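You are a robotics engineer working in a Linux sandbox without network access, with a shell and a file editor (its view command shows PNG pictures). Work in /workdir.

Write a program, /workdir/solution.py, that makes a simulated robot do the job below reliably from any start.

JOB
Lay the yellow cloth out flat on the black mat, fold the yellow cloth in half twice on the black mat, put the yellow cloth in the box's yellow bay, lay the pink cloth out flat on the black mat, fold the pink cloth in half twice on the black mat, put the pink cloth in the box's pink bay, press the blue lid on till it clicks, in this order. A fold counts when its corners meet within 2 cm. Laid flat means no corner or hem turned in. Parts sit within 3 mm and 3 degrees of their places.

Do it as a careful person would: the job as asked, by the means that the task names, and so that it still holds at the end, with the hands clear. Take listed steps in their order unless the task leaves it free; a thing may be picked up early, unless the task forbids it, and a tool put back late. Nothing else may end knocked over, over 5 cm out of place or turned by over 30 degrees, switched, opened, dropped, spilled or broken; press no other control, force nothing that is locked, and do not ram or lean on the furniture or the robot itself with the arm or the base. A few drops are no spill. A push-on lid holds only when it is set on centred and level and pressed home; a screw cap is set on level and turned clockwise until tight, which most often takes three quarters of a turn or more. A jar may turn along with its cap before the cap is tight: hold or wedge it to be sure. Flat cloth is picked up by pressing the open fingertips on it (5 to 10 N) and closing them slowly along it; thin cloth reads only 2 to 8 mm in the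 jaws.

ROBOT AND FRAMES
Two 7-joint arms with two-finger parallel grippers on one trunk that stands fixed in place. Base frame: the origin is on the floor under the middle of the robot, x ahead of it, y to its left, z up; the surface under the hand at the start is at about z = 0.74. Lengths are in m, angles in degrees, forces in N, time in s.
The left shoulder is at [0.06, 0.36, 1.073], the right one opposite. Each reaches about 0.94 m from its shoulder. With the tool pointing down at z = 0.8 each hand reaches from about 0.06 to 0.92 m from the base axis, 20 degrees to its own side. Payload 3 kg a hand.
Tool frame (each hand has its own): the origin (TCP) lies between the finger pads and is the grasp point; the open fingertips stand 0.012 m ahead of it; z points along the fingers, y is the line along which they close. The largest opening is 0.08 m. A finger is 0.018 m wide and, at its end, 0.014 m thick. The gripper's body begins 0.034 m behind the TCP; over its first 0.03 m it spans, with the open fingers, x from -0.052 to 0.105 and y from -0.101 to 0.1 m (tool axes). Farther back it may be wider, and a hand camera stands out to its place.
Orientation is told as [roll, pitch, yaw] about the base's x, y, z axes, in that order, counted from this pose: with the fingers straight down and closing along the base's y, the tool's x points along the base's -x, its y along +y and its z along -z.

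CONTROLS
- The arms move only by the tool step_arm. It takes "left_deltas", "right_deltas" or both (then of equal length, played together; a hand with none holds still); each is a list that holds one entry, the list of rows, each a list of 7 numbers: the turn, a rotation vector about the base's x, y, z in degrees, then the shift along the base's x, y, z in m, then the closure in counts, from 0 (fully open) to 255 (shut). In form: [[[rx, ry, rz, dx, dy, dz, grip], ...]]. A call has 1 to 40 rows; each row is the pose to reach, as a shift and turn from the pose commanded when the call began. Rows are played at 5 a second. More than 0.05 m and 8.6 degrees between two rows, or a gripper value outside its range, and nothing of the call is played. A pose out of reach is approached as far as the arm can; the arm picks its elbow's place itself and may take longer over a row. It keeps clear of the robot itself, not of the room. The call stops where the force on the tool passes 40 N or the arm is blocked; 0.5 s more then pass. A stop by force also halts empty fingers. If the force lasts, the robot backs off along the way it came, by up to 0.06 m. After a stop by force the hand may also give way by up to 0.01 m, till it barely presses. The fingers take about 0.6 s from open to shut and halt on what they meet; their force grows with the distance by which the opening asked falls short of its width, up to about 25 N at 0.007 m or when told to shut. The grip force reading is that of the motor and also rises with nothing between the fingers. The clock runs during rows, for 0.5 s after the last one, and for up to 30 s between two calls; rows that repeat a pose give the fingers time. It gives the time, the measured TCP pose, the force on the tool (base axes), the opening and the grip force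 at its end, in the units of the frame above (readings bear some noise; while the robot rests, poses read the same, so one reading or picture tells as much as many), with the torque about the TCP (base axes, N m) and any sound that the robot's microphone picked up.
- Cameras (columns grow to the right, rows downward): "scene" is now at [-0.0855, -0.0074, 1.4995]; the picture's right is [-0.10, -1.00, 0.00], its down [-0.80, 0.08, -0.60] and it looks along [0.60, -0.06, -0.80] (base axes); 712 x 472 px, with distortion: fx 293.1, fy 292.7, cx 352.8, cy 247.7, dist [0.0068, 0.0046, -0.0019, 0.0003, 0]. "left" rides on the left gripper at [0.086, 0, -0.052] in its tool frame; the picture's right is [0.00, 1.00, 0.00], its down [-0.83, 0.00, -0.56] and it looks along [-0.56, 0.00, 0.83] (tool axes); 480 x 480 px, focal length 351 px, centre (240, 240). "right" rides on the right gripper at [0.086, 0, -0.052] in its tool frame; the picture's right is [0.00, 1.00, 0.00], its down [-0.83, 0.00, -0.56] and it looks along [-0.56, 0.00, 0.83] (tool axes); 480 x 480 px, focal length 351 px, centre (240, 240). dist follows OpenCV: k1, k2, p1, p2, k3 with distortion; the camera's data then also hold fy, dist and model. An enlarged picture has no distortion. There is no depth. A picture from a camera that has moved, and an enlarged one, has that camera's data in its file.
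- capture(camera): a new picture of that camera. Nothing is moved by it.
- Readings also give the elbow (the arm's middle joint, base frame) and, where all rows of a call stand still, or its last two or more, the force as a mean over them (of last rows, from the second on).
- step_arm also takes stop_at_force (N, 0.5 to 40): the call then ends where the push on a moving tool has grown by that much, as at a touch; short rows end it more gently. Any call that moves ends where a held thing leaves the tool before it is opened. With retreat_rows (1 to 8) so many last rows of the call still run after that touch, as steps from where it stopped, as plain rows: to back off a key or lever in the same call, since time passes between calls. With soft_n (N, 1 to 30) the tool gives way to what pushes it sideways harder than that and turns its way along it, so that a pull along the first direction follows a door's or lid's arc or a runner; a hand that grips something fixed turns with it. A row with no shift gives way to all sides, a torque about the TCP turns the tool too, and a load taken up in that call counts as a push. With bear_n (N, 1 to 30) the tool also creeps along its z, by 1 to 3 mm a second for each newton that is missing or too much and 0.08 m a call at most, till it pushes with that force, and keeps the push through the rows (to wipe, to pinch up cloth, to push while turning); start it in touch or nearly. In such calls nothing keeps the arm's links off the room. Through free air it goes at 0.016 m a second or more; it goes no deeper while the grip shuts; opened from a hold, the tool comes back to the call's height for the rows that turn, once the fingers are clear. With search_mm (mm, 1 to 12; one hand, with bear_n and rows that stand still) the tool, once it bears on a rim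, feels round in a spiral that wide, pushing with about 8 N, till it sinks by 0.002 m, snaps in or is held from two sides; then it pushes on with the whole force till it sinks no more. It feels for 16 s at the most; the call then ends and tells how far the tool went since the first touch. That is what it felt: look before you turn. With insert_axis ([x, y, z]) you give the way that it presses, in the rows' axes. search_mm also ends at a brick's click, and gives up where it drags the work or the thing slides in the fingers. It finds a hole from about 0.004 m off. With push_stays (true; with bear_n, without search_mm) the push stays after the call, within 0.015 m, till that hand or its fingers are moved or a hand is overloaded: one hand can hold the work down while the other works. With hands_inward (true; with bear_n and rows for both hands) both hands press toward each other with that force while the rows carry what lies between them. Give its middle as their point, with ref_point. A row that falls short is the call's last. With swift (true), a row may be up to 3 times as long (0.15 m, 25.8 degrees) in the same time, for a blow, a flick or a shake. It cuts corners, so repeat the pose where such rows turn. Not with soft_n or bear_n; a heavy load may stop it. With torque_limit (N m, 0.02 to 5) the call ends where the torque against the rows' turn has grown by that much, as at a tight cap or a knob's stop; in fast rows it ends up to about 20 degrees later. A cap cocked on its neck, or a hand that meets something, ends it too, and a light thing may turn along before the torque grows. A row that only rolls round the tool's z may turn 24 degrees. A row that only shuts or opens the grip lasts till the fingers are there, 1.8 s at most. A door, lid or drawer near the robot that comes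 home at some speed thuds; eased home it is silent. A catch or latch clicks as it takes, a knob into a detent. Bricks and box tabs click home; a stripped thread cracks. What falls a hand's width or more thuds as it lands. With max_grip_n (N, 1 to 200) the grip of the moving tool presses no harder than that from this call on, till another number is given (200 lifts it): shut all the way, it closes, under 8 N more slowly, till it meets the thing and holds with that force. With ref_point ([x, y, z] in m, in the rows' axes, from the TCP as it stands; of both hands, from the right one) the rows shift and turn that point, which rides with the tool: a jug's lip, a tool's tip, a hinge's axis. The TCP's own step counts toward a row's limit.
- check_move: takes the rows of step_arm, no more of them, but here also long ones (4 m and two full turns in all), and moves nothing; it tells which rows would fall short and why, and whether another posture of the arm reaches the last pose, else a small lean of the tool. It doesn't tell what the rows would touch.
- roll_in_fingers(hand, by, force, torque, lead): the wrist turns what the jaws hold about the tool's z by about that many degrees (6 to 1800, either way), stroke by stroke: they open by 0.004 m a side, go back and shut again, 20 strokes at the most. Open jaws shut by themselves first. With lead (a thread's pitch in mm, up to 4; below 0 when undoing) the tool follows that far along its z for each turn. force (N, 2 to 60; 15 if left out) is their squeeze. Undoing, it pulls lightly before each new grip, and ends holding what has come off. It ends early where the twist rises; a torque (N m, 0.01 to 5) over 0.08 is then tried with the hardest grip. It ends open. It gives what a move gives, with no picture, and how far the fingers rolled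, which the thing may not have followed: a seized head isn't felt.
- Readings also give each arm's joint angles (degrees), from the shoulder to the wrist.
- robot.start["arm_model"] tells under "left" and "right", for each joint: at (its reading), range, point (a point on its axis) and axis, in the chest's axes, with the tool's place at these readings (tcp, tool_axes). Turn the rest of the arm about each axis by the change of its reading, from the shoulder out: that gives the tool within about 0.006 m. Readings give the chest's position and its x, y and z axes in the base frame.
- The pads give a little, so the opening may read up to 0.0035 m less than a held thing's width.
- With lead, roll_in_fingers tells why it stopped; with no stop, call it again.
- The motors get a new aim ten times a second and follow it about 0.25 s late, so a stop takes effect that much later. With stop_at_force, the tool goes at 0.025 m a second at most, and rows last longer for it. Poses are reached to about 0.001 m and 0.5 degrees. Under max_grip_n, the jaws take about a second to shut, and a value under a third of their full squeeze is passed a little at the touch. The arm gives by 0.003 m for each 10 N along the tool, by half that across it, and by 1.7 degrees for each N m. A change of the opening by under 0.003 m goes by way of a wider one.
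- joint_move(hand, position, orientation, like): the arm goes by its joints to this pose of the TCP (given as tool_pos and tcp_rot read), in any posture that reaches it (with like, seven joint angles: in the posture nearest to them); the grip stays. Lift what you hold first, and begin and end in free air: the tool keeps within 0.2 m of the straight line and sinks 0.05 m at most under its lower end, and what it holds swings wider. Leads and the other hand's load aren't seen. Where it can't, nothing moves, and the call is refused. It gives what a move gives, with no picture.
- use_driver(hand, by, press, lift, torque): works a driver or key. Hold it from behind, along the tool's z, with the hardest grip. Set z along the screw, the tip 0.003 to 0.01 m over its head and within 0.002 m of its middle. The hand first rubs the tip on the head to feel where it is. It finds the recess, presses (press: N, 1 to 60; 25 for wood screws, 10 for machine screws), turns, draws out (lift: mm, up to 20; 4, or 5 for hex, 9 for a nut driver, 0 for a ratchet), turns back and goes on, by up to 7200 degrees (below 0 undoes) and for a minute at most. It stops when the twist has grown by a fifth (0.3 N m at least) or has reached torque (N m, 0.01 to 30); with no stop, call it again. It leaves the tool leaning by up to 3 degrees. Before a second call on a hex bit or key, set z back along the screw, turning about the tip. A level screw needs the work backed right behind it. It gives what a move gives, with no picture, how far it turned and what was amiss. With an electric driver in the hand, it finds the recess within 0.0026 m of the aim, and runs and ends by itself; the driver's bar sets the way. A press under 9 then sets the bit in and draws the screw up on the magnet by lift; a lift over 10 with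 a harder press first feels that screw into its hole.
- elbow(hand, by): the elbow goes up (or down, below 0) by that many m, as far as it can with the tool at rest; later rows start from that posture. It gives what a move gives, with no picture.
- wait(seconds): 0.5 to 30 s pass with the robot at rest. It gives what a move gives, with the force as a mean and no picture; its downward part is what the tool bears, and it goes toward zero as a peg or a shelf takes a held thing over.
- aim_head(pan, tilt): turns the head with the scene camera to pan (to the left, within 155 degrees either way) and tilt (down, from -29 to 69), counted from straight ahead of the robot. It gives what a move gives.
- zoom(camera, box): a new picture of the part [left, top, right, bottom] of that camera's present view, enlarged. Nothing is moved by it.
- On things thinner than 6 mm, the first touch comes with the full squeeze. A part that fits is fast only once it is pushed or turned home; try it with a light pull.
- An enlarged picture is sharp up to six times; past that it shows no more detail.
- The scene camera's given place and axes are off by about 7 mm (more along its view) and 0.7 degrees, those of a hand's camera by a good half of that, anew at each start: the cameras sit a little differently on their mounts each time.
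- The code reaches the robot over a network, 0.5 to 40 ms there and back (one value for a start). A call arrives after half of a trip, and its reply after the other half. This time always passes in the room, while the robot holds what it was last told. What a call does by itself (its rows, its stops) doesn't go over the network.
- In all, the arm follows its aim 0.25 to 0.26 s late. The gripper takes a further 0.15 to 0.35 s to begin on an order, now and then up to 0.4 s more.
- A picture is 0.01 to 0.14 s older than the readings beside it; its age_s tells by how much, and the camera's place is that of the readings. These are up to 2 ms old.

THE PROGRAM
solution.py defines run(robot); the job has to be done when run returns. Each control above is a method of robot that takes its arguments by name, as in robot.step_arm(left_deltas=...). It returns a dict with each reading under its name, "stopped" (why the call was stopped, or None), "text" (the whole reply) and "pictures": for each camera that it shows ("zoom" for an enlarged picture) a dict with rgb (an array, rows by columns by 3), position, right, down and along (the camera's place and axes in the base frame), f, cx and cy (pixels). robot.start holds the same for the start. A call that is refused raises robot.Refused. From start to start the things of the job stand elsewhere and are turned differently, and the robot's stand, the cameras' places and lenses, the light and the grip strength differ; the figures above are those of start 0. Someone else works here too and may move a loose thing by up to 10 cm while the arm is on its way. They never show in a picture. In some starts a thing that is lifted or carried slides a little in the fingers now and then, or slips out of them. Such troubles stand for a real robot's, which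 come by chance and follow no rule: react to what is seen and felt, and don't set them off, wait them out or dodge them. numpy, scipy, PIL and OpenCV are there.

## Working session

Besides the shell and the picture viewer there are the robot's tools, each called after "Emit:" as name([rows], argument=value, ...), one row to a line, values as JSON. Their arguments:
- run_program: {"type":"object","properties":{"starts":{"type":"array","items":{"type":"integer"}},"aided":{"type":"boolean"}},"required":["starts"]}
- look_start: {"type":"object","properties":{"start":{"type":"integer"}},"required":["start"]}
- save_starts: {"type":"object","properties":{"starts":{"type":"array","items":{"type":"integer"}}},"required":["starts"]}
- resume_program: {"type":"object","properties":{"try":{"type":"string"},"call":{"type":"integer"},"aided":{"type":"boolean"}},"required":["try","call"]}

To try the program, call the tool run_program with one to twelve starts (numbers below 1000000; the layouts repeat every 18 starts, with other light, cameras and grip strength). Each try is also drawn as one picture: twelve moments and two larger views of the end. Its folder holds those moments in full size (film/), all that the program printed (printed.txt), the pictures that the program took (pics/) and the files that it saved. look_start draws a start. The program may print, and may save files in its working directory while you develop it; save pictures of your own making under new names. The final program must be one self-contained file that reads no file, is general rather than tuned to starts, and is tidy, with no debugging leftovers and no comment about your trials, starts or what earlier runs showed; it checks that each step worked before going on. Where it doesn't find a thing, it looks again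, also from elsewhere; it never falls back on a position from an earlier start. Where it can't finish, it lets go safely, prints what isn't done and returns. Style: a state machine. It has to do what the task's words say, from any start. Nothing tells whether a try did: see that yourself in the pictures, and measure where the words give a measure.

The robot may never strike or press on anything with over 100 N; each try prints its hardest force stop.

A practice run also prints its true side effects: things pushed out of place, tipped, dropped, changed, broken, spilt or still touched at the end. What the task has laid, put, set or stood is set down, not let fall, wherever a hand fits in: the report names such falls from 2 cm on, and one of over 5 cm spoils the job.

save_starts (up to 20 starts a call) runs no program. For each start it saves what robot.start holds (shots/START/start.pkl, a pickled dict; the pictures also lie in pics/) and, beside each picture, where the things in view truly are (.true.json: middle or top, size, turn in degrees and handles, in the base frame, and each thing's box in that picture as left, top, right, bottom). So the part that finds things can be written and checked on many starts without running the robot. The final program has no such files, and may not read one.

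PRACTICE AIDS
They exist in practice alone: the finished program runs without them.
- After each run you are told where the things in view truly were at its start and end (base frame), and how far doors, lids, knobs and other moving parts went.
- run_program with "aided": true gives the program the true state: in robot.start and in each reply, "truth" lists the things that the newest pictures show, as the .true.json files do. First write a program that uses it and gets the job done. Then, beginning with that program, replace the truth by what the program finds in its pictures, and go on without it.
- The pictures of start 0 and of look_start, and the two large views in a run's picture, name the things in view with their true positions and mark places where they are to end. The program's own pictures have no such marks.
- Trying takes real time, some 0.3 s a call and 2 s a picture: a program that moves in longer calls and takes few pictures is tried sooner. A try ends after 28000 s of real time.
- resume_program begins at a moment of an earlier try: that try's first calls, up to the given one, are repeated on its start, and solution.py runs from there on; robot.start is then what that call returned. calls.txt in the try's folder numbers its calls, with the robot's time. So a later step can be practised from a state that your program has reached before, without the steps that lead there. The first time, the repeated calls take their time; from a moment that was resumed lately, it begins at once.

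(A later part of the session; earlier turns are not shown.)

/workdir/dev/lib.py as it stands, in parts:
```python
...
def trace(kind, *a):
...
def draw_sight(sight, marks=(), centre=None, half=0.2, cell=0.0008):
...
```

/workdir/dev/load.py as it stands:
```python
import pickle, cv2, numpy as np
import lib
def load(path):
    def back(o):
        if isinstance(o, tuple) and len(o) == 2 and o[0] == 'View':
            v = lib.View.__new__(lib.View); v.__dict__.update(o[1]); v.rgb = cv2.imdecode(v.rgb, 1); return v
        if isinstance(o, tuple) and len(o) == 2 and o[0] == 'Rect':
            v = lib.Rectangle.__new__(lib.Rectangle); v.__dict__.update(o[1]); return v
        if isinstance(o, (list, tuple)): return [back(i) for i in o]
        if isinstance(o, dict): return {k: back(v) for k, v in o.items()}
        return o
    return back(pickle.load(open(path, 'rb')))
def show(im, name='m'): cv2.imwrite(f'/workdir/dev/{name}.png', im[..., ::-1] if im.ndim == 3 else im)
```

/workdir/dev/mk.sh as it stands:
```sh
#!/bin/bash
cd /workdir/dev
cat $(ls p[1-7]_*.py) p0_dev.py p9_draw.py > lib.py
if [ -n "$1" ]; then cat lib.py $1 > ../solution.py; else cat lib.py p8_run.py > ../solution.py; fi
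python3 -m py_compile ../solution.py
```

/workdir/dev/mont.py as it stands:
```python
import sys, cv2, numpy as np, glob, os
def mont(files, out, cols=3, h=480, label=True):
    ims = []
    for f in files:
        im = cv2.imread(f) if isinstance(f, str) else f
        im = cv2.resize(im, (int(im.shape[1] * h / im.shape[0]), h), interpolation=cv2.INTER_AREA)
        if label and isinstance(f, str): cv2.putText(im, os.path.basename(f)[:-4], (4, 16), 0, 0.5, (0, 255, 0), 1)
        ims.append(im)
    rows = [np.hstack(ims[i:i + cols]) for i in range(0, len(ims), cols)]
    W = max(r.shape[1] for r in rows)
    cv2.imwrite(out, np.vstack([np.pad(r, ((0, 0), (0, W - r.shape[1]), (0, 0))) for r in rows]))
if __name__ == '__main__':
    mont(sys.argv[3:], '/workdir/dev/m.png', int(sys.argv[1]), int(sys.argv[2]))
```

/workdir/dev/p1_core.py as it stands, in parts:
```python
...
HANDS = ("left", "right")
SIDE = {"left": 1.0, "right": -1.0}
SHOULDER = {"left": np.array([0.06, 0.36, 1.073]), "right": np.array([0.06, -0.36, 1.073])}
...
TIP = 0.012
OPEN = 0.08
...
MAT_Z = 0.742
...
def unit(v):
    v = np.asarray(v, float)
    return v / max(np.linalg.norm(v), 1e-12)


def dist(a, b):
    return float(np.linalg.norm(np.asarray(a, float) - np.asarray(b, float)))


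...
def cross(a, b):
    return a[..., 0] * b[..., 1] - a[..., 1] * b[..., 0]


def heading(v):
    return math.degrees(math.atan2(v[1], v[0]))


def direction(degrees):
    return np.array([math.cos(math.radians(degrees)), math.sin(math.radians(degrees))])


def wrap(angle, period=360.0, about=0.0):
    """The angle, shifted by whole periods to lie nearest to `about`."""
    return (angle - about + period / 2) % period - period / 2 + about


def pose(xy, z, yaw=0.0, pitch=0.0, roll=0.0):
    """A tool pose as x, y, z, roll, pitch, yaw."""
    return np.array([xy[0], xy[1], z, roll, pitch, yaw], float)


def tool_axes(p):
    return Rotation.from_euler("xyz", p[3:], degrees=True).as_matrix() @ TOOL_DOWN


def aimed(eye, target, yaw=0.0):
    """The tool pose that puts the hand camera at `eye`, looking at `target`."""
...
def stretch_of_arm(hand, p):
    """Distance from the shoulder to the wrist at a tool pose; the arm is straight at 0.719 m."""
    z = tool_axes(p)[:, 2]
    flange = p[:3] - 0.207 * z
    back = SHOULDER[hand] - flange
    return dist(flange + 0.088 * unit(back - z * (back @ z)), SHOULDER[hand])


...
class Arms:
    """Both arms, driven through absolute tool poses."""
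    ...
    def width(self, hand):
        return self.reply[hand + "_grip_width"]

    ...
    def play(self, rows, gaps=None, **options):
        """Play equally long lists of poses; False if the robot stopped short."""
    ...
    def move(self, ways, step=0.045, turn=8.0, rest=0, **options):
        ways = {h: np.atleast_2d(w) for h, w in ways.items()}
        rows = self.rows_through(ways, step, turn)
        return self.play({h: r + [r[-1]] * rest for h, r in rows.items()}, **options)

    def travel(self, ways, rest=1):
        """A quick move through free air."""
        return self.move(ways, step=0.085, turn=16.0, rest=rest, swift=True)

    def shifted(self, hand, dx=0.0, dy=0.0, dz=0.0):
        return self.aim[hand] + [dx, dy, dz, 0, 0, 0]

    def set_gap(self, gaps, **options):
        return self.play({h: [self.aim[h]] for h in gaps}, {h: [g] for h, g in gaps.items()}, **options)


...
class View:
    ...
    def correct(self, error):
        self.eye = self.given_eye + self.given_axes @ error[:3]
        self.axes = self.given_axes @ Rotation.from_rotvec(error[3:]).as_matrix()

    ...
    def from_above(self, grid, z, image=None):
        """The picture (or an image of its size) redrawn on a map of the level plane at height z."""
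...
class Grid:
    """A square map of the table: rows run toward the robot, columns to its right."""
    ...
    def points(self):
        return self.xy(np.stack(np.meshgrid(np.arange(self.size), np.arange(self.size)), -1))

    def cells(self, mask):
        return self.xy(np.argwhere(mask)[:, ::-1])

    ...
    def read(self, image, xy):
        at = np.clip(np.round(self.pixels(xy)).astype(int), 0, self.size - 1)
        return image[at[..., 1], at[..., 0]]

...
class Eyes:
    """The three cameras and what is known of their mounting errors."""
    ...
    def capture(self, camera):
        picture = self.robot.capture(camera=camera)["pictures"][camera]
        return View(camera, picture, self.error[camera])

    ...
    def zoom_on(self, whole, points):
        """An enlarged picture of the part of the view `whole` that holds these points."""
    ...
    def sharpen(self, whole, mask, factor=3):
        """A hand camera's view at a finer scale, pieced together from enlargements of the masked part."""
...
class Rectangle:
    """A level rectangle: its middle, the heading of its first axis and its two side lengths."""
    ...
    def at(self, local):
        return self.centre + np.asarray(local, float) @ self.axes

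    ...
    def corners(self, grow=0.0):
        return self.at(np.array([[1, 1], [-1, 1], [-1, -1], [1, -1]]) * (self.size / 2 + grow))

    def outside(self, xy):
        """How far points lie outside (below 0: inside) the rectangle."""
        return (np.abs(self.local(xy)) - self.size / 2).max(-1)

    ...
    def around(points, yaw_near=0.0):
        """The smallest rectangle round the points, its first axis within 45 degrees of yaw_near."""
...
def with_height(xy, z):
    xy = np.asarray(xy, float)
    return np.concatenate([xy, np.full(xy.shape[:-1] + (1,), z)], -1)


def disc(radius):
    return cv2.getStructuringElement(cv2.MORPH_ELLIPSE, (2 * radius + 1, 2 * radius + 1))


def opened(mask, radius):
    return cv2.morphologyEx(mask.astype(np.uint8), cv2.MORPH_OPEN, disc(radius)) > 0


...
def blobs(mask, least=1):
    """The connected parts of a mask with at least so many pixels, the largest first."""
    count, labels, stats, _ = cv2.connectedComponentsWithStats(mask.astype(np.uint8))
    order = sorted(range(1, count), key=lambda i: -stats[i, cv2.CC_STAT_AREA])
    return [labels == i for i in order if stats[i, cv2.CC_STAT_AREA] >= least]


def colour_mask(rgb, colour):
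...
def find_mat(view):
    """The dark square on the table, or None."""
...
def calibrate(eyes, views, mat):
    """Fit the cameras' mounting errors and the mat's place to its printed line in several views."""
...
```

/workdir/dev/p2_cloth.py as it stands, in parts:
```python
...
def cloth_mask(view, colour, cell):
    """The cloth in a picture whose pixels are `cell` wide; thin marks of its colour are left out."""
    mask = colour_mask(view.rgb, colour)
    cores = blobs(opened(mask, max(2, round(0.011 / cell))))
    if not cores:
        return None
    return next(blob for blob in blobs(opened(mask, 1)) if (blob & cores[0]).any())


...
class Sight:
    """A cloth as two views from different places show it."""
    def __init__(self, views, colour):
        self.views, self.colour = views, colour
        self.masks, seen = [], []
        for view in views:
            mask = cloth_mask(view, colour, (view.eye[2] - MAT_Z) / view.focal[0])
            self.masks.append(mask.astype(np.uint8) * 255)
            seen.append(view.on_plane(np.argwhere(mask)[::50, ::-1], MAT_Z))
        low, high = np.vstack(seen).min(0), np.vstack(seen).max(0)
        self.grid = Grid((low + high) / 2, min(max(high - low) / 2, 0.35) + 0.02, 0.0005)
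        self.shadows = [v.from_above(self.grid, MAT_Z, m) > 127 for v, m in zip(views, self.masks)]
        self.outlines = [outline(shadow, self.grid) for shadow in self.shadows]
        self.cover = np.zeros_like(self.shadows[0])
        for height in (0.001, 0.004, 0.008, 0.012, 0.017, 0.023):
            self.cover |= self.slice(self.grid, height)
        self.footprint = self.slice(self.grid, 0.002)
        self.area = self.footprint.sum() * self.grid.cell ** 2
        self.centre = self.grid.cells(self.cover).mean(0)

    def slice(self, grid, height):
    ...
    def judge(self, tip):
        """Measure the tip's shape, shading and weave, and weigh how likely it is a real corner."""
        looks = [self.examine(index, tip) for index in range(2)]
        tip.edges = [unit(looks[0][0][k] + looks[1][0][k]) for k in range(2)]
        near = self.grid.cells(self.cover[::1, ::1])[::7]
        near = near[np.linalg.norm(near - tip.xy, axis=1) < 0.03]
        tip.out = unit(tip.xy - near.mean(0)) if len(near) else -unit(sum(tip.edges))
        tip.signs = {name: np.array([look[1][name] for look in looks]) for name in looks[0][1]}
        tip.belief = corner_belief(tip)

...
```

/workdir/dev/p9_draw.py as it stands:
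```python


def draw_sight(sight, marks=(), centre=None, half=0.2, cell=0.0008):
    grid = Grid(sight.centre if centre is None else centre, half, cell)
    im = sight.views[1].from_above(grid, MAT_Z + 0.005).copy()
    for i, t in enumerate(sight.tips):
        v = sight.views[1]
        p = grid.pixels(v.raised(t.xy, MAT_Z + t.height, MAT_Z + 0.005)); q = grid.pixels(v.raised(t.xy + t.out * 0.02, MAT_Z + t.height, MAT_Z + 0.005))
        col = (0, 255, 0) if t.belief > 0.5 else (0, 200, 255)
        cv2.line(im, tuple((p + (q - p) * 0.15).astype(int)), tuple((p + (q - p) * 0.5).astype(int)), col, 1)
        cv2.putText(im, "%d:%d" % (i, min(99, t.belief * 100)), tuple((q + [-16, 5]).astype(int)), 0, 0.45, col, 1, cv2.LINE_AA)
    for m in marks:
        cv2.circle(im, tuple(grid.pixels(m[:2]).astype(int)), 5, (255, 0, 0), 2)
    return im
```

View /workdir/dev/m.png

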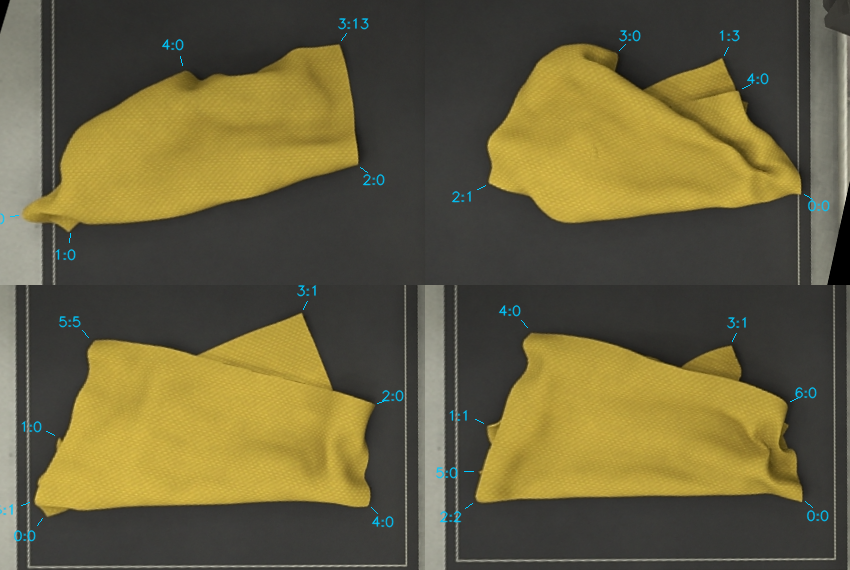

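```bash
cd /workdir/dev && python3 - <<'EOF'
s = open('p2_cloth.py').read()
s = s.replace('''    return next(blob for blob in blobs(opened(mask, 1)) if (blob & cores[0]).any())
''', '''    chroma = np.ptp(cv2.GaussianBlur(view.rgb, (3, 3), 0), axis=2)
    reach = max(2, round(0.002 / cell))
    rim = cv2.erode(mask.astype(np.uint8), disc(reach)) == 0
    mask &= ~(rim & (chroma < 0.45 * cv2.dilate(chroma, disc(reach))))
    return max(blobs(opened(mask, 1), cores[0].sum() // 2) or cores, key=lambda blob: (blob & cores[0]).sum())
''')
s = s.replace('''        near = self.grid.cells(self.cover[::1, ::1])[::7]
        near = near[np.linalg.norm(near - tip.xy, axis=1) < 0.03]
''', '''        near = self.cells[np.linalg.norm(self.cells - tip.xy, axis=1) < 0.03]
''')
s = s.replace('''        self.centre = self.grid.cells(self.cover).mean(0)
''', '''        self.cells = self.grid.cells(self.cover)[::7]
        self.centre = self.cells.mean(0)
''')
open('p2_cloth.py', 'w').write(s)
EOF
cat > p4_plan.py <<'EOF'


# ---------------------------------------------------------------- where the hands can go

PINCH_GAP = 0.04
PINCH_INSET = 0.022
PINCH_Z = MAT_Z + TIP
FULL_STRETCH = 0.712


def leaned(p, toward, degrees):
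    """The pose with its fingers tipped toward a level direction, about the tool point."""
    lean = Rotation.from_rotvec(np.array([toward[1], -toward[0], 0.0]) * degrees, degrees=True)
    angles = (lean * Rotation.from_euler("xyz", p[3:], degrees=True)).as_euler("xyz", degrees=True)
    return np.array([*p[:3], angles[0], angles[1], wrap(angles[2], about=p[5])])


def within_reach(hand, p):
    """The pose, tipped outward as far as the arm needs to get there."""
    outward = unit(p[:2] - SHOULDER[hand][:2])
    for degrees in range(0, 40, 3):
        tipped = leaned(p, outward, degrees)
        if stretch_of_arm(hand, tipped) < FULL_STRETCH - 0.015:
            break
    return tipped


def can_reach(hand, p):
    turn = SIDE[hand] * (p[5] - heading(p[:2] - SHOULDER[hand][:2]))
    return -195 < turn < 105 and 0.24 < stretch_of_arm(hand, p) < FULL_STRETCH


def spot(p, xs, ys):
    """Points given in the tool's x and y, seen from above."""
    return p[:2] + np.array(list(itertools.product(xs, ys))) @ tool_axes(p)[:2, :2].T


def hands_clear(left, right):
    """Whether the two grippers, wrists and forearms stay apart at these poses."""
    def gripper(p):
        return np.vstack([spot(p, (-0.045, 0.0, 0.032), np.linspace(-0.098, 0.098, 15)),
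                          spot(p, np.linspace(0.04, 0.105, 5), (-0.018, 0.018))])

    def forearm(hand, p):
        wrist = p[:2] - 0.2 * tool_axes(p)[:2, 2]
        return wrist + np.linspace(0, 0.3, 12)[:, None] * unit(SHOULDER[hand][:2] - wrist)

    def nearest(a, b):
        return np.linalg.norm(a[:, None] - b[None], axis=2).min()

    return (nearest(gripper(left), gripper(right)) > 0.02
            and nearest(forearm("left", left), forearm("right", right)) > 0.15)


def along_the_way(ways, count=4):
    """Sample poses between the hands' way points."""
    for k in range(len(next(iter(ways.values()))) - 1):
        for share in np.linspace(0, 1, count + 1)[k > 0:]:
            yield {h: w[k] + (w[k + 1] - w[k]) * share for h, w in ways.items()}


def ways_clear(ways):
    for poses in along_the_way(ways):
        if not all(can_reach(h, p) for h, p in poses.items()):
            return False
        if len(poses) == 2 and not hands_clear(poses["left"], poses["right"]):
            return False
    return True


class Table:
    """What stands on the table, and the moves that it leaves room for."""

    def __init__(self, mat, box):
        self.mat, self.box = mat, box

    def room_for_fingers(self, p, gap=PINCH_GAP):
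        half = gap / 2 + 0.03
        return self.box.outside(spot(p, (-0.012, 0.012), (-half, 0.0, half))).min() > 0.006

    def plan_drag(self, grasp, out, hands=HANDS):
        """Lift the cloth with one hand and trail it across the mat: (cost, hand, pinch, hang, laid)."""
        best = None
        for hand, way_heading, shift in itertools.product(hands, range(-180, 180, 20), (0.0, 0.03, 0.06)):
            way = direction(way_heading)
            middle = self.mat.centre + shift * unit(SHOULDER[hand][:2] - self.mat.centre)
            start, end = middle - 0.22 * way, middle + 0.15 * way
            if self.mat.outside(end) > -0.015 or self.mat.outside(end - 0.31 * way) > 0.01:
                continue
            for flip, swerve in itertools.product((0, 180), (0, -25, 25, -50, 50)):
                yaw = wrap(heading(out) + flip + swerve, about=-SIDE[hand] * 45)
                last_yaw = wrap(yaw + way_heading - heading(out), about=-SIDE[hand] * 45)
                cost = (abs(swerve) / 50 + shift * 5 + 0.6 * abs(abs(wrap(way_heading - 90, 180)) - 25) / 45
                        + abs(yaw) / 600 + abs(last_yaw - yaw) / 600 + abs(last_yaw) / 600)
                if best and cost >= best[0]:
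                    continue
                pinch, laid = pose(grasp, PINCH_Z, yaw), pose(end, PINCH_Z + 0.008, last_yaw)
                hang = within_reach(hand, pose(start, 1.09, last_yaw))
                if (self.room_for_fingers(pinch) and self.room_for_fingers(laid)
                        and all(can_reach(hand, p) for p in (pinch, hang, laid))):
                    best = (cost, hand, pinch, hang, laid)
        return best

    def abreast(self, along, z, span, yaws, offset=(0.0, 0.0)):
        """Both hands side by side over the mat, `along` ahead of its middle and `span` apart."""
        poses = {h: pose(self.mat.at(np.add([along, SIDE[h] * span / 2], offset)), z, yaws[h]) for h in HANDS}
        return poses if z < PINCH_Z + 0.02 else {h: within_reach(h, p) for h, p in poses.items()}

    def plan_spread(self, grasps, outs, body):
        """Lift the cloth by two places and lay it down stretched: (cost, pinches, way, yaws, offset)."""
        line = grasps["left"] - grasps["right"]
        span = np.linalg.norm(line)
        way = 1.0 if cross(line, body - grasps["right"]) > 0 else -1.0
        swing = wrap(self.mat.yaw + 90 - heading(line))
        choices = {}
        for h in HANDS:
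            goal = self.mat.yaw + heading([way, SIDE[h]])
            turn = swing + wrap(goal - heading(outs[h]) - swing)
            choices[h] = []
            for flip, swerve, short in itertools.product((0, 180), (0, -15, 15, -35, 35), (0, -30, 30, -60, 60)):
                last = wrap(goal + 180 + flip + swerve + short, about=-SIDE[h] * 45)
                pinch = pose(grasps[h], PINCH_Z, last - short - turn)
                if can_reach(h, pinch) and self.room_for_fingers(pinch):
                    choices[h].append((abs(swerve) / 50 + abs(short) / 100 + flip / 1000, pinch, last))
        pairs = sorted(itertools.product(*choices.values()), key=lambda pair: pair[0][0] + pair[1][0])
        pairs = [pair for pair in pairs[:400] if hands_clear(pair[0][1], pair[1][1])]
        for pair in pairs[:25]:
            pinches = {h: choice[1] for h, choice in zip(HANDS, pair)}
            yaws = {h: choice[2] for h, choice in zip(HANDS, pair)}
            for offset in ((0.0, 0.0), (-0.012, -0.008), (-0.024, -0.016)):
                stages = [pinches, self.abreast(-0.19 * way, 1.03, span, yaws, offset),
                          self.abreast(0.107 * way, PINCH_Z, max(span, 0.2), yaws, offset)]
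                if ways_clear({h: [stage[h] for stage in stages] for h in HANDS}):
                    return pair[0][0] + pair[1][0] + abs(swing) / 200, pinches, way, yaws, offset
        return None
EOF
cat > e5.py <<'EOF'


class Work:
    def __init__(self, robot):
        self.robot = robot
        self.arms, self.eyes = Arms(robot), Eyes(robot)

    def park(self, hands=HANDS):
        self.arms.travel({h: pose((0.45, SIDE[h] * 0.42), 1.08) for h in hands}, rest=0)

    def survey(self):
        arms, eyes = self.arms, self.eyes
        self.park()
        scene = eyes.capture("scene"); mat = find_mat(scene)
        views = [eyes.zoom_on(scene, with_height(mat.corners(0.04), MAT_Z))]
        arms.travel({h: aimed([min(mat.centre[0] - 0.02, 0.58), mat.centre[1] + SIDE[h] * 0.26, MAT_Z + 0.36], [*mat.centre, MAT_Z], -SIDE[h] * 90) for h in HANDS}, rest=2)
        views += [eyes.capture(h) for h in HANDS]
        arms.travel(self.stereo_poses(mat.centre), rest=2)
        views += [eyes.capture(h) for h in HANDS]
        mat = calibrate(eyes, views, mat)
        scene.correct(eyes.error["scene"]); self.scene = scene
        self.table = Table(mat, Rectangle(mat.centre + [0.01, -0.275], 0, (0.35, 0.176)))

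    def stereo_poses(self, c):
        return {h: aimed([min(c[0], 0.52), c[1] + SIDE[h] * 0.14, MAT_Z + 0.38], [*c, MAT_Z]) for h in HANDS}

    def sharp(self, camera, colour):
        whole = self.eyes.capture(camera)
        mask = cloth_mask(whole, colour, (whole.eye[2] - MAT_Z) / whole.focal[0])
        return self.eyes.sharpen(whole, mask)

    def look(self, colour, c):
        arms = self.arms
        for h in HANDS: arms.gap[h] = OPEN
        if c[1] < self.table.mat.centre[1] + 0.15:
            arms.travel(self.stereo_poses(c), rest=2)
            views = [self.sharp(h, colour) for h in HANDS]
        else:
            views = []
            for s in (-1, 1):
                arms.travel({"left": aimed([min(c[0], 0.64), c[1] + s * 0.1, MAT_Z + 0.34], [*c, MAT_Z]), "right": pose((0.45, -0.35), 1.05)}, rest=2)
                views.append(self.sharp("left", colour))
        trace("save", "sight", dict(views=views, colour=colour, mat=self.table.mat))
        return Sight(views, colour)

    def pinch(self, poses, press=True):
        arms = self.arms
        for h in poses: arms.gap[h] = PINCH_GAP
        ways = {h: [p + [0, 0, 0.075, 0, 0, 0]] for h, p in poses.items()}
        for h in HANDS:
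            if h not in poses: ways[h] = [pose((0.45, SIDE[h] * 0.42), 1.08)]
        arms.travel(ways)
        arms.move({h: p + [0, 0, 0.005 if press else 0.002, 0, 0, 0] for h, p in poses.items()}, step=0.025)
        if press:
            arms.play({h: [arms.aim[h]] * 3 for h in poses}, bear_n=6)
        arms.play({h: [arms.shifted(h, dx=0.0002 * (i % 2)) for i in range(1, 5)] for h in poses}, {h: [0.0] * 4 for h in poses}, **({"bear_n": 6} if press else {}))
        print("   widths", [arms.width(h) for h in poses])

    def release(self, hands):
        arms = self.arms
        arms.set_gap({h: 0.04 for h in hands})
        arms.move({h: arms.shifted(h, dz=0.09) for h in hands})

    def drag(self, plan, press):
        _, h, pinch, hang, laid = plan
        arms = self.arms
        self.pinch({h: pinch}, press)
        up = within_reach(h, pose(pinch[:2] * 0.8 + hang[:2] * 0.2, 1.05, pinch[5]))
        arms.move({h: [up, hang]}, step=0.07, turn=16, swift=True)
        arms.play({h: [hang + [0, 0, s, 0, 0, 0] for s in (0.07, -0.03, 0.07, -0.03, 0.07, 0, 0, 0)]}, swift=True)
        arms.move({h: laid})
        self.release([h])

    def spread(self, plan):
        _, pinches, way, yaws, offset = plan
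        arms, table = self.arms, self.table
        self.pinch(pinches)
        span = dist(pinches["left"][:2], pinches["right"][:2]) - 0.004
        up = table.abreast(-0.19 * way, 1.03, span, yaws, offset)
        arms.move({h: [arms.shifted(h, dz=0.1), up[h]] for h in HANDS})
        arms.move({h: arms.aim[h] + [0, SIDE[h] * (0.34 - span) / 2, 0, 0, 0, 0] for h in HANDS}, step=0.01, stop_at_force=2.5)
        span = dist(arms.aim["left"][:2], arms.aim["right"][:2]) - 0.006
        print("   span", span)
        up = table.abreast(-0.19 * way, 1.03, span, yaws, offset)
        arms.play({h: [up[h] + [0, 0, s, 0, 0, 0] for s in (0.06, -0.02, 0.06, -0.02, 0.04, 0, 0)] for h in HANDS}, swift=True)
        self.eyes.zoom_on(self.scene, with_height(table.mat.corners(0.02) + [-0.19 * way, 0], 0.92))
        seq = [table.abreast(-0.18 * way, 0.995, span, yaws, offset), table.abreast(0.107 * way, PINCH_Z + 0.004, span - 0.002, yaws, offset)]
        arms.move({h: [s[h] for s in seq] for h in HANDS})
        self.release(HANDS)

    def choose(self, sight, held):
        def belief(t):
            s = t.signs
            score = (1.0 - max(abs(s["angle"].mean() - 90) - 8, 0) / 12 - (s["bluntness"].mean() - 0.001) / 0.0007 + 2.0 * s["agree"].mean(0).min() + 1.0 * s["agree"].mean())
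            if any(dist(t.xy, p) < 0.04 for p in held): score -= 1.5
            return 1 / (1 + math.exp(-score))
        for t in sight.tips: t.belief = belief(t)
        options = []
        for a, b in itertools.permutations(sight.tips, 2):
            d = dist(a.xy, b.xy)
            adj = float(np.interp(d, [0.14, 0.2, 0.23, 0.26, 0.285], [0.4, 0.7, 1, 1, 0.05]))
            value = math.sqrt(a.belief * b.belief) * adj
            if d > 0.14 and value > 0.25 and (a.xy - b.xy)[1] > -0.03: options.append((value, a, b))
        best = None
        for value, a, b in sorted(options, key=lambda o: -o[0])[:6]:
            plan = self.table.plan_spread({h: t.xy - t.out * PINCH_INSET for h, t in zip(HANDS, (a, b))}, {"left": a.out, "right": b.out}, sight.centre)
            if plan and (best is None or value - 0.15 * plan[0] > best[0]): best = (value - 0.15 * plan[0], plan)
        if best: return "spread", best[1]
        for t in sorted(sight.tips, key=lambda t: -t.belief):
            plan = self.table.plan_drag(t.xy - t.out * PINCH_INSET, t.out)
            if plan: return "drag", plan

def is_flat(sight):
    r = Rectangle.around(sight.grid.cells(sight.footprint)[::3])
    print("   area", round(sight.area, 4), "rect", r.size.round(3), round(r.yaw), "fill", round(sight.area / r.size.prod(), 3))
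    return r.size.min() > 0.22 and sight.area / r.size.prod() > 0.93

def run(robot):
    w = Work(robot); w.survey(); mat = w.table.mat
    w.arms.travel({"left": pose((0.45, 0.4), 1.08), "right": aimed([min(mat.centre[0], 0.58), mat.centre[1] - 0.37, 1.14], [mat.centre[0] + 0.02, mat.centre[1] - 0.37, MAT_Z])}, rest=2)
    v = w.eyes.capture("right"); trace("save", "box", dict(view=w.eyes.sharpen(v, np.ones((480, 480), bool), 2), whole=v, mat=mat))
    colour = "yellow" if round(mat.centre[0] * 20 - 0.9) % 2 == 0 else "pink"
    g = Grid((0.55, 0.3), 0.45, 0.003)
    c = g.points[blobs(opened(colour_mask(w.scene.from_above(g, 0.76), colour), 4))[0]].mean(0)
    held = []
    for it in range(8):
        sight = w.look(colour, c); c = mat.centre
        flat = is_flat(sight)
        t0 = time.time(); kind, plan = w.choose(sight, held); print("CYCLE", it, kind, "plan %.1f s" % (time.time() - t0), plan)
        trace("img", "sight", draw_sight(sight, [plan[2]] if kind == "drag" else list(plan[1].values())))
        if flat or it == 7: break
        if kind == "drag":
            w.drag(plan, it > 0); held = []
        else:
            w.spread(plan); held = [w.arms.aim[h][:2] for h in HANDS]
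EOF
./mk.sh e5.py; cat > t3.py <<'EOF'
from load import *; from lib import *
exec(open('e5.py').read())
w = Work.__new__(Work)
for f in (3, 4, 5, 6):
    d = load(f'../runs/006_start2/0{f}_look.pkl'); t0 = time.time(); mat = d['mat']
    w.table = Table(mat, Rectangle(mat.centre + [0.01, -0.275], 0, (0.35, 0.176)))
    s = Sight([d['zooms'][h] for h in HANDS], 'yellow'); is_flat(s); print(w.choose(s, []), time.time() - t0)
EOF
python3 t3.py | cut -c1-200
```

```text
   area 0.0228 rect [0.112 0.271] 15 fill 0.749
('spread', (0.1388430150615214, {'left': array([ 0.45091956,  0.15755616,  0.754     ,  0.        ,  0.        ,
       -0.86761964]), 'right': array([ 5.59829423e-01, -4.74370722e-02,  7.54000000e-01,  0.00000000e+00,
        0.00000000e+00,  1.44402221e+02])}, 1.0, {'left': -134.78755710840716, 'right': 135.21244289159284}, (0.0, 0.0))) 1.691279411315918
   area 0.0238 rect [0.143 0.243] 6 fill 0.682
('spread', (0.31269968080237387, {'left': array([  0.4512315 ,   0.08921139,   0.754     ,   0.        ,
         0.        , -61.01942105]), 'right': array([ 0.44287227, -0.11645398,  0.754     ,  0.        ,  0.        ,
       60.40553785])}, -1.0, {'left': -44.7875571084071, 'right': 75.21244289159284}, (0.0, 0.0))) 1.5499293804168701
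   area 0.0304 rect [0.157 0.264] 2 fill 0.732
('spread', (0.5450879640410268, {'left': array([ 5.07910216e-01,  1.02517514e-01,  7.54000000e-01,  0.00000000e+00,
        0.00000000e+00, -1.26255583e+02]), 'right': array([  0.46440859,  -0.08887598,   0.754     ,   0.        ,
         0.        , -66.61704175])}, 1.0, {'left': -119.78755710840716, 'right': -44.78755710840716}, (0.0, 0.0))) 3.4749646186828613
   area 0.0262 rect [0.136 0.254] 1 fill 0.761
('spread', (0.436759321489331, {'left': array([  0.40766557,   0.12574337,   0.754     ,   0.        ,
         0.        , -49.90011663]), 'right': array([ 4.95156219e-01, -4.18650246e-02,  7.54000000e-01,  0.00000000e+00,
        0.00000000e+00,  1.50508389e+02])}, 1.0, {'left': -134.78755710840716, 'right': 105.21244289159284}, (0.0, 0.0))) 2.483388662338257
```

Emit:
run_program(starts=[3,4,16,5])

```text
start 3: the program ran to its end; ended at 188 s after 159 calls; force stops 2, the hardest at 40 N; side effects: none; picture: runs/007_start3/film.png
truly, at the start (base frame, m): yellow cloth middle [0.513, 0.248, 0.76]; black mat top [0.595, -0.03, 0.742], turned -90.0 degrees; box's yellow bay top [0.517, -0.305, 0.744], turned -90.0 degrees; pink cloth middle [0.773, 0.309, 0.759]; box's pink bay top [0.692, -0.305, 0.744], turned -90.0 degrees; blue lid middle [0.615, -0.546, 0.757], turned -101.0 degrees; grey wipe box middle [0.605, -0.305, 0.76], turned -90.0 degrees; folded work t-shirt middle [0.625, 0.628, 0.769], turned -89.0 degrees; folded work t-shirt middle [0.621, 0.618, 0.749], turned -91.0 degrees
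truly, at the end (base frame, m): yellow cloth middle [0.513, 0.248, 0.76]; black mat top [0.595, -0.03, 0.742], turned -90.0 degrees; box's yellow bay top [0.513, -0.314, 0.744], turned -91.0 degrees; pink cloth middle [0.533, 0.125, 0.75]; box's pink bay top [0.688, -0.317, 0.744], turned -91.0 degrees; blue lid middle [0.615, -0.546, 0.757], turned -101.0 degrees; grey wipe box middle [0.6, -0.316, 0.76], turned -91.0 degrees
 R [0.546, -0.159, 0.831] [0, 0, 86] F[0, 0, 0] w0.0398 g0 {'swift': True}  stops so far: 1, the hardest at 40 N
   . t=161.7 L [0.678, 0.016, 0.762] [0, 0, 37] F[-1, -1, 0] w0.0396 g0 R [0.545, -0.159, 0.759] [0, 0, 86] F[-1, 0, 0] w0.0398 g0   stops so far: 1, the hardest at 40 N
   . t=162.8 L [0.679, 0.016, 0.756] [0, 0, 37] F[-2, 1, 4] w0.0396 g0 R [0.546, -0.159, 0.756] [0, 0, 87] F[-2, 1, 5] w0.0392 g0 {'bear_n': 6}  stops so far: 1, the hardest at 40 N
   . t=168.9 L [0.679, 0.016, 0.756] [0, 0, 37] F[0, 1, 4] w0.0031 g5 R [0.547, -0.16, 0.757] [0, 0, 87] F[2, 1, 6] w0.0000 g20 {'bear_n': 6}  stops so far: 1, the hardest at 40 N
   widths [0.0031, 0.0]
   . t=172.4 L [0.404, 0.077, 1.027] [0, 0, 45] F[0, 0, -1] w0.0028 g4 R [0.403, -0.137, 1.028] [0, 0, 135] F[0, 0, 0] w0.0000 g20   stops so far: 1, the hardest at 40 N
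   . t=176.2 L [0.405, 0.14, 1.028] [0, 0, 45] F[0, -1, 0] w0.0028 g4 R [0.404, -0.2, 1.027] [0, 0, 135] F[1, 0, 0] w0.0000 g20 {'stop_at_force': 2.5}  stops so far: 1, the hardest at 40 N
   span 0.3339999069110813
   . t=178.1 L [0.401, 0.135, 1.028] [0, 0, 45] F[-1, 1, 0] w0.0028 g4 R [0.406, -0.197, 1.027] [0, 0, 135] F[0, -1, 0] w0.0000 g20 {'swift': True}  stops so far: 1, the hardest at 40 N
   . t=181.0 L [0.694, 0.136, 0.758] [1, 0, 45] F[-1, -2, 5] w0.0032 g4 R [0.696, -0.192, 0.754] [1, 0, 135] F[-1, 0, 4] w0.0000 g19  STOP:stopped in row 10 (right hand): the force on the tool passed its limit at 40 N (the readings are from after the stop); the commanded pose is now the m stops so far: 2, the hardest at 40 N
   . t=182.9 L [0.694, 0.137, 0.758] [1, 0, 45] F[0, 0, 0] w0.0400 g0 R [0.696, -0.19, 0.756] [1, 0, 135] F[1, 5, 1] w0.0393 g0   stops so far: 2, the hardest at 40 N
   . t=184.0 L [0.691, 0.134, 0.846] [1, 0, 45] F[-1, 0, 1] w0.0400 g0 R [0.694, -0.19, 0.846] [0, 0, 135] F[0, 0, 0] w0.0399 g0   stops so far: 2, the hardest at 40 N
   . t=187.4 L [0.575, 0.088, 1.039] [-24, 25, 0] F[0, -2, -1] w0.0799 g0 R [0.577, -0.147, 1.042] [24, 25, 0] F[0, 0, 0] w0.0798 g0 {'swift': True}  stops so far: 2, the hardest at 40 N
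saved 09_sight real 429
   area 0.0215 rect [0.342 0.116] -10 fill 0.539
CYCLE 7 drag plan 0.8 s (0.26666666666666666, 'right', array([0.38359471, 0.1190519 , 0.754     , 0.        , 0.        ,
       1.55412806]), array([  0.70429751,   0.16058159,   1.09      ,  -7.85463774,
       -19.53759478,  61.35438559]), array([ 0.51929751, -0.15984781,  0.762     ,  0.        ,  0.        ,
       60.        ]))

start 4: the program crashed; ended at 8 s after 9 calls; force stops 0; side effects: none; picture: runs/007_start4/film.png
truly, at the start (base frame, m): yellow cloth middle [0.571, 0.36, 0.76]; black mat top [0.645, 0.07, 0.742], turned -90.0 degrees; box's yellow bay top [0.567, -0.205, 0.744], turned -90.0 degrees; pink cloth middle [0.795, 0.372, 0.757]; box's pink bay top [0.742, -0.205, 0.744], turned -90.0 degrees; blue lid middle [0.743, -0.412, 0.757], turned -85.0 degrees; grey wipe box middle [0.655, -0.205, 0.76], turned -90.0 degrees
truly, at the end (base frame, m): yellow cloth middle [0.571, 0.36, 0.76]; black mat top [0.645, 0.07, 0.742], turned -90.0 degrees; box's yellow bay top [0.567, -0.205, 0.744], turned -90.0 degrees; pink cloth middle [0.795, 0.372, 0.757]; box's pink bay top [0.742, -0.205, 0.744], turned -90.0 degrees; blue lid middle [0.743, -0.412, 0.757], turned -85.0 degrees; grey wipe box middle [0.655, -0.205, 0.76], turned -90.0 degrees
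   . t=2.2 L [0.451, 0.422, 1.078] [0, 0, 0] F[0, 0, 0] w0.0800 g0 R [0.452, -0.421, 1.082] [0, 0, 0] F[1, 0, 0] w0.0801 g0 {'swift': True} 
   . t=5.2 L [0.587, 0.232, 1.051] [8, -2, -90] F[-1, 1, 0] w0.0800 g0 R [0.586, -0.116, 1.052] [-8, -2, 90] F[0, 0, 0] w0.0801 g0 {'swift': True} 
   . t=7.6 L [0.584, 0.178, 1.048] [-24, 20, 0] F[0, 1, 0] w0.0800 g0 R [0.586, -0.061, 1.048] [24, 20, 0] F[0, 0, 0] w0.0801 g0 {'swift': True} 
Traceback (most recent call last):
  File "solution.py", line 921, in run
    w = Work(robot); w.survey(); mat = w.table.mat
                     ~~~~~~~~^^
  File "solution.py", line 824, in survey
    self.table = Table(mat, Rectangle(mat.centre + [0.01, -0.275], 0, (0.35, 0.176)))
                                      ^^^^^^^^^^
AttributeError: 'NoneType' object has no attribute 'centre'

start 16: the program ran to its end; ended at 210 s after 158 calls; force stops 0; side effects: none; picture: runs/007_start16/film.png
truly, at the start (base frame, m): yellow cloth middle [0.393, 0.409, 0.758]; black mat top [0.495, 0.12, 0.742], turned -90.0 degrees; box's yellow bay top [0.417, -0.155, 0.744], turned -90.0 degrees; pink cloth middle [0.681, 0.445, 0.758]; box's pink bay top [0.592, -0.155, 0.744], turned -90.0 degrees; blue lid middle [0.545, -0.381, 0.757], turned 100.0 degrees; grey wipe box middle [0.505, -0.155, 0.76], turned -90.0 degrees
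truly, at the end (base frame, m): yellow cloth middle [0.393, 0.409, 0.758]; black mat top [0.495, 0.12, 0.742], turned -90.0 degrees; box's yellow bay top [0.418, -0.156, 0.744], turned -90.0 degrees; pink cloth middle [0.487, 0.129, 0.748]; box's pink bay top [0.593, -0.156, 0.744], turned -90.0 degrees; blue lid middle [0.545, -0.381, 0.757], turned 100.0 degrees; grey wipe box middle [0.505, -0.156, 0.76], turned -90.0 degrees
60948416, {'left': array([  0.43161553,   0.23844194,   0.754     ,   0.        ,
         0.        , -46.6257167 ]), 'right': array([4.90344295e-01, 5.12939005e-02, 7.54000000e-01, 0.00000000e+00,
       0.00000000e+00, 5.85836465e+01])}, -1.0, {'left': -59.8310521819069, 'right': 15.168947818093073}, (0.0, 0.0))
   . t=190.1 L [0.43, 0.239, 0.828] [0, 0, -47] F[0, 0, -1] w0.0401 g0 R [0.491, 0.049, 0.829] [0, 0, 59] F[0, 0, 0] w0.0395 g0 {'swift': True} 
   . t=191.2 L [0.43, 0.239, 0.757] [0, 0, -47] F[-1, -1, 0] w0.0401 g0 R [0.49, 0.05, 0.76] [0, 0, 59] F[0, 0, 1] w0.0395 g0  
   . t=192.4 L [0.43, 0.239, 0.755] [0, 0, -47] F[0, 2, 10] w0.0400 g0 R [0.491, 0.05, 0.757] [0, 0, 59] F[-2, -2, 6] w0.0395 g0 {'bear_n': 6} 
   . t=194.1 L [0.431, 0.239, 0.755] [0, 0, -47] F[-2, 2, 12] w0.0031 g40 R [0.491, 0.051, 0.757] [0, 0, 59] F[-1, 1, 6] w0.0011 g40 {'bear_n': 6} 
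   widths [0.0031, 0.0011]
   . t=196.9 L [0.685, 0.216, 1.028] [0, 0, -60] F[1, -1, 0] w0.0031 g40 R [0.684, 0.022, 1.027] [0, 1, 15] F[0, 0, 1] w0.0002 g38  
   . t=198.1 L [0.684, 0.22, 1.028] [0, 0, -60] F[-1, -2, 0] w0.0031 g40 R [0.684, 0.017, 1.027] [0, 0, 15] F[0, 2, 0] w0.0002 g38 {'stop_at_force': 2.5} STOP:stopped in row 2 (left hand): the force on the tool changed by as much as was asked; the commanded pose now lies on the row's line, as far along as th
   span 0.19660088844820003
   . t=200.7 L [0.684, 0.22, 1.032] [0, 0, -60] F[0, 0, 0] w0.0031 g40 R [0.686, 0.022, 1.028] [0, 0, 15] F[-2, 0, 1] w0.0002 g38 {'swift': True} 
   . t=203.5 L [0.386, 0.219, 0.759] [0, 0, -60] F[1, 0, 0] w0.0031 g40 R [0.388, 0.022, 0.757] [0, 0, 15] F[2, 0, 3] w0.0002 g38  
   . t=204.6 L [0.386, 0.219, 0.759] [0, 0, -60] F[1, 1, 0] w0.0401 g0 R [0.388, 0.021, 0.756] [0, 0, 15] F[0, -2, 3] w0.0390 g0  
   . t=207.0 L [0.386, 0.219, 0.848] [0, 0, -60] F[0, -1, 0] w0.0401 g0 R [0.388, 0.022, 0.847] [0, 0, 15] F[1, 0, 1] w0.0392 g0  
   . t=209.2 L [0.535, 0.24, 1.034] [-25, 37, 0] F[-1, -1, 0] w0.0803 g0 R [0.537, 0.002, 1.032] [24, 36, 0] F[1, -1, 1] w0.0796 g0 {'swift': True} 
saved 09_sight real 468
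   area 0.0472 rect [0.258 0.221] 1 fill 0.825
CYCLE 7 spread plan 3.6 s (0.6629945583248431, {'left': array([   0.56639941,    0.21606097,    0.754     ,    0.        ,
          0.        , -127.2522897 ]), 'right': array([6.08744206e-01, 2.91945012e-02, 7.54000000e-01, 0.00000000e+00,
       0.00000000e+00, 1.22622434e+02])}, 1.0, {'left': -134.8310521819069, 'right': 90.16894781809307}, (0.0, 0.0))

start 5: the program ran to its end; ended at 197 s after 158 calls; force stops 1, the hardest at 40 N; side effects: none; picture: runs/007_start5/film.png
truly, at the start (base frame, m): yellow cloth middle [0.465, 0.298, 0.761]; black mat top [0.545, 0.02, 0.742], turned -90.0 degrees; box's yellow bay top [0.467, -0.255, 0.744], turned -90.0 degrees; pink cloth middle [0.687, 0.281, 0.758]; box's pink bay top [0.642, -0.255, 0.744], turned -90.0 degrees; blue lid middle [0.563, -0.49, 0.757], turned 86.0 degrees; grey wipe box middle [0.555, -0.255, 0.76], turned -90.0 degrees
truly, at the end (base frame, m): yellow cloth middle [0.544, 0.016, 0.753]; black mat top [0.545, 0.02, 0.742], turned -90.0 degrees; box's yellow bay top [0.467, -0.255, 0.744], turned -90.0 degrees; pink cloth middle [0.687, 0.28, 0.758]; box's pink bay top [0.642, -0.255, 0.744], turned -90.0 degrees; blue lid middle [0.563, -0.49, 0.757], turned 86.0 degrees; grey wipe box middle [0.555, -0.255, 0.76], turned -90.0 degrees
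LE 6 drag plan 0.2 s (0.27331205382424606, 'right', array([ 0.61656057,  0.14081595,  0.754     ,  0.        ,  0.        ,
       61.99361615]), array([ 0.43573959, -0.17075299,  1.09      ,  0.        ,  0.        ,
       60.        ]), array([ 0.62073959,  0.14967641,  0.762     ,  0.        ,  0.        ,
       60.        ]))
   . t=177.0 L [0.45, 0.421, 1.08] [0, 0, 0] F[0, 0, 0] w0.0801 g0 R [0.615, 0.141, 0.824] [0, 0, 62] F[1, 0, 0] w0.0396 g0 {'swift': True}  stops so far: 1, the hardest at 40 N
   . t=178.1 L [0.45, 0.421, 1.08] [0, 0, 0] F[0, -1, 0] w0.0801 g0 R [0.616, 0.14, 0.756] [0, 0, 62] F[0, 0, 1] w0.0396 g0   stops so far: 1, the hardest at 40 N
   . t=179.2 L [0.45, 0.421, 1.08] [0, 0, 0] F[-1, 0, 1] w0.0801 g0 R [0.616, 0.14, 0.756] [0, 0, 62] F[-1, 0, 6] w0.0393 g0 {'bear_n': 6}  stops so far: 1, the hardest at 40 N
   . t=185.3 L [0.45, 0.421, 1.08] [0, 0, 0] F[0, 0, -1] w0.0801 g0 R [0.616, 0.141, 0.756] [0, 0, 62] F[-1, 0, 6] w0.0029 g10 {'bear_n': 6}  stops so far: 1, the hardest at 40 N
   widths [0.0029]
   . t=187.8 L [0.45, 0.422, 1.08] [0, 0, 0] F[-1, 0, 0] w0.0801 g0 R [0.436, -0.171, 1.086] [0, 0, 60] F[0, 1, 0] w0.0029 g8 {'swift': True}  stops so far: 1, the hardest at 40 N
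   . t=189.9 L [0.45, 0.421, 1.08] [0, 0, 0] F[0, 0, 0] w0.0801 g0 R [0.436, -0.172, 1.085] [0, 0, 60] F[0, 1, 0] w0.0029 g8 {'swift': True}  stops so far: 1, the hardest at 40 N
   . t=192.7 L [0.45, 0.421, 1.08] [0, 0, 0] F[2, 0, 1] w0.0801 g0 R [0.619, 0.149, 0.76] [0, 0, 60] F[-1, 0, 0] w0.0029 g8   stops so far: 1, the hardest at 40 N
   . t=193.8 L [0.45, 0.421, 1.08] [0, 0, 0] F[0, 0, 0] w0.0801 g0 R [0.619, 0.149, 0.759] [0, 0, 60] F[0, 0, -1] w0.0398 g0   stops so far: 1, the hardest at 40 N
   . t=194.7 L [0.45, 0.421, 1.08] [0, 0, 0] F[1, -1, -1] w0.0801 g0 R [0.62, 0.15, 0.848] [0, 0, 60] F[-1, 0, 1] w0.0398 g0   stops so far: 1, the hardest at 40 N
   . t=196.6 L [0.566, 0.139, 1.035] [-25, 33, 0] F[0, 1, 1] w0.0801 g0 R [0.567, -0.099, 1.033] [25, 33, 0] F[-1, 0, 0] w0.0796 g0 {'swift': True}  stops so far: 1, the hardest at 40 N
saved 09_sight real 432
   area 0.027 rect [0.143 0.328] -42 fill 0.575
CYCLE 7 drag plan 0.3 s (0.2666666666666667, 'right', array([ 0.46785853, -0.09455854,  0.754     ,  0.        ,  0.        ,
       51.94459929]), array([  0.65573959,   0.21029819,   1.09      ,  -6.13096279,
       -20.12389061,  61.0888965 ]), array([ 0.47073959, -0.11013121,  0.762     ,  0.        ,  0.        ,
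       60.        ]))
```

```bash
cd /workdir/runs; for d in 007_*; do echo $d; grep -h -E "CYCLE|span|area|widths|rror" $d/printed.txt | cut -c1-60 | paste -sd' ' | sed 's/   area/\n   area/g; s/plan [0-9.]* s ([^ ]*[^s]*   widths/widths/g' | cut -c1-200; grep -E "STOP|out of reach" $d/printed.txt | grep -v "as was asked" | cut -c1-330; done; python3 /workdir/dev/mont.py 7 280 007_start3/*sight.jpg 007_start4/*sight.jpg 007_start16/*sight.jpg 007_start5/*sight.jpg
```

```text
007_start16

   area 0.0126 rect [0.226 0.081] 27 fill 0.683 CYCLE 0 drag widths [0.0021] 
   area 0.0293 rect [0.159 0.271] 4 fill 0.68 CYCLE 1 spread widths [0.0026, 0.0001]    span 0.3339996452903742 
   area 0.0201 rect [0.243 0.145] 5 fill 0.57 CYCLE 2 drag widths [0.0007] 
   area 0.0207 rect [0.246 0.145] 2 fill 0.582 CYCLE 3 spread widths [0.0039, 0.0034]    span 0.19350303255840498 
   area 0.0232 rect [0.151 0.266] 2 fill 0.578 CYCLE 4 drag widths [0.0032] 
   area 0.0271 rect [0.129 0.35 ] 14 fill 0.598 CYCLE 5 drag widths [0.0031] 
   area 0.0231 rect [0.113 0.327] 41 fill 0.625 CYCLE 6 spread widths [0.0031, 0.0011]    span 0.19660088844820003 
   area 0.0472 rect [0.258 0.221] 1 fill 0.825 CYCLE 7 spread plan 3.6 s (0.6629945583248431, {'left': arra
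007_start3

   area 0.0115 rect [0.235 0.081] 30 fill 0.605 CYCLE 0 drag widths [0.002] 
   area 0.023 rect [0.118 0.346] 28 fill 0.563 CYCLE 1 drag widths [0.0031] 
   area 0.0208 rect [0.106 0.35 ] -23 fill 0.559 CYCLE 2 drag widths [0.0026] 
   area 0.025 rect [0.353 0.127] 45 fill 0.555 CYCLE 3 drag widths [0.0025] 
   area 0.0277 rect [0.358 0.141] 43 fill 0.549 CYCLE 4 drag widths [0.0035] 
   area 0.034 rect [0.195 0.284] 11 fill 0.611 CYCLE 5 spread widths [0.0072, 0.0044]    span 0.24660017814720558 
   area 0.0435 rect [0.225 0.251] -13 fill 0.769 CYCLE 6 spread widths [0.0031, 0.0]    span 0.3339999069110813 
   area 0.0215 rect [0.342 0.116] -10 fill 0.539 CYCLE 7 drag plan 0.8 s (0.26666666666666666, 'right', array
   . t=49.8 L [0.452, 0.42, 1.082] [0, 0, 0] F[0, 0, 1] w0.0798 g0 R [0.707, 0.166, 1.149] [2, -21, 35] F[-1, 1, 0] w0.0027 g25 {'swift': True}  right hand out of reach, approached as far as the arm can: row 3 (row 3: the arm is stretched; short by 0.012 m and 0.0 degrees)
   . t=85.8 L [0.453, 0.417, 1.078] [0, 0, 0] F[1, 0, 0] w0.0798 g0 R [0.451, -0.12, 0.756] [1, 0, 64] F[-1, 0, 2] w0.0393 g0  STOP:stopped in row 3 (right hand): the force on the tool passed its limit at 40 N (the readings are from after the stop); the commanded pose is now the me stops so far: 1, the hardest at 40 N
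   . t=181.0 L [0.694, 0.136, 0.758] [1, 0, 45] F[-1, -2, 5] w0.0032 g4 R [0.696, -0.192, 0.754] [1, 0, 135] F[-1, 0, 4] w0.0000 g19  STOP:stopped in row 10 (right hand): the force on the tool passed its limit at 40 N (the readings are from after the stop); the commanded pose is now the m stops so far: 2, the hardest at 40 N
007_start4
AttributeError: 'NoneType' object has no attribute 'centre'
007_start5

   area 0.0139 rect [0.173 0.12 ] -39 fill 0.67 CYCLE 0 drag widths [0.0034] 
   area 0.0278 rect [0.138 0.307] 37 fill 0.656 CYCLE 1 drag widths [0.0234] 
   area 0.0277 rect [0.137 0.308] 37 fill 0.656 CYCLE 2 spread widths [0.0036, 0.0035]    span 0.23540530234441828 
   area 0.0314 rect [0.161 0.277] 3 fill 0.704 CYCLE 3 spread widths [0.0042, 0.0028]    span 0.22420703725125343 
   area 0.0287 rect [0.21  0.241] -2 fill 0.568 CYCLE 4 drag widths [0.0029] 
   area 0.0286 rect [0.139 0.309] -18 fill 0.664 CYCLE 5 drag widths [0.0007] 
   area 0.0277 rect [0.132 0.32 ] -20 fill 0.656 CYCLE 6 drag widths [0.0029] 
   area 0.027 rect [0.143 0.328] -42 fill 0.575 CYCLE 7 drag plan 0.3 s (0.2666666666666667, 'right', array(
   . t=44.6 L [0.49, 0.116, 0.756] [0, 0, -71] F[0, 0, 2] w0.0234 g0 R [0.448, -0.419, 1.08] [0, 0, 0] F[1, 0, 0] w0.0801 g0 {'bear_n': 6} STOP:stopped in row 1 (left hand): the force on the tool passed its limit at 40 N (the readings are from after the stop); the commanded pose is now the mea stops so far: 1, the hardest at 40 [ WARN:0@0.067] global loadsave.cpp:275 findDecoder imread_('007_start4/*sight.jpg'): can't open/read file: check file path/integrity
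Traceback (most recent call last):
  File "/workdir/dev/mont.py", line 13, in <module>
    mont(sys.argv[3:], '/workdir/dev/m.png', int(sys.argv[1]), int(sys.argv[2]))
    ~~~~^^^^^^^^^^^^^^^^^^^^^^^^^^^^^^^^^^^^^^^^^^^^^^^^^^^^^^^^^^^^^^^^^^^^^^^^
  File "/workdir/dev/mont.py", line 6, in mont
    im = cv2.resize(im, (int(im.shape[1] * h / im.shape[0]), h), interpolation=cv2.INTER_AREA)
                             ^^^^^^^^
AttributeError: 'NoneType' object has no attribute 'shape'
```

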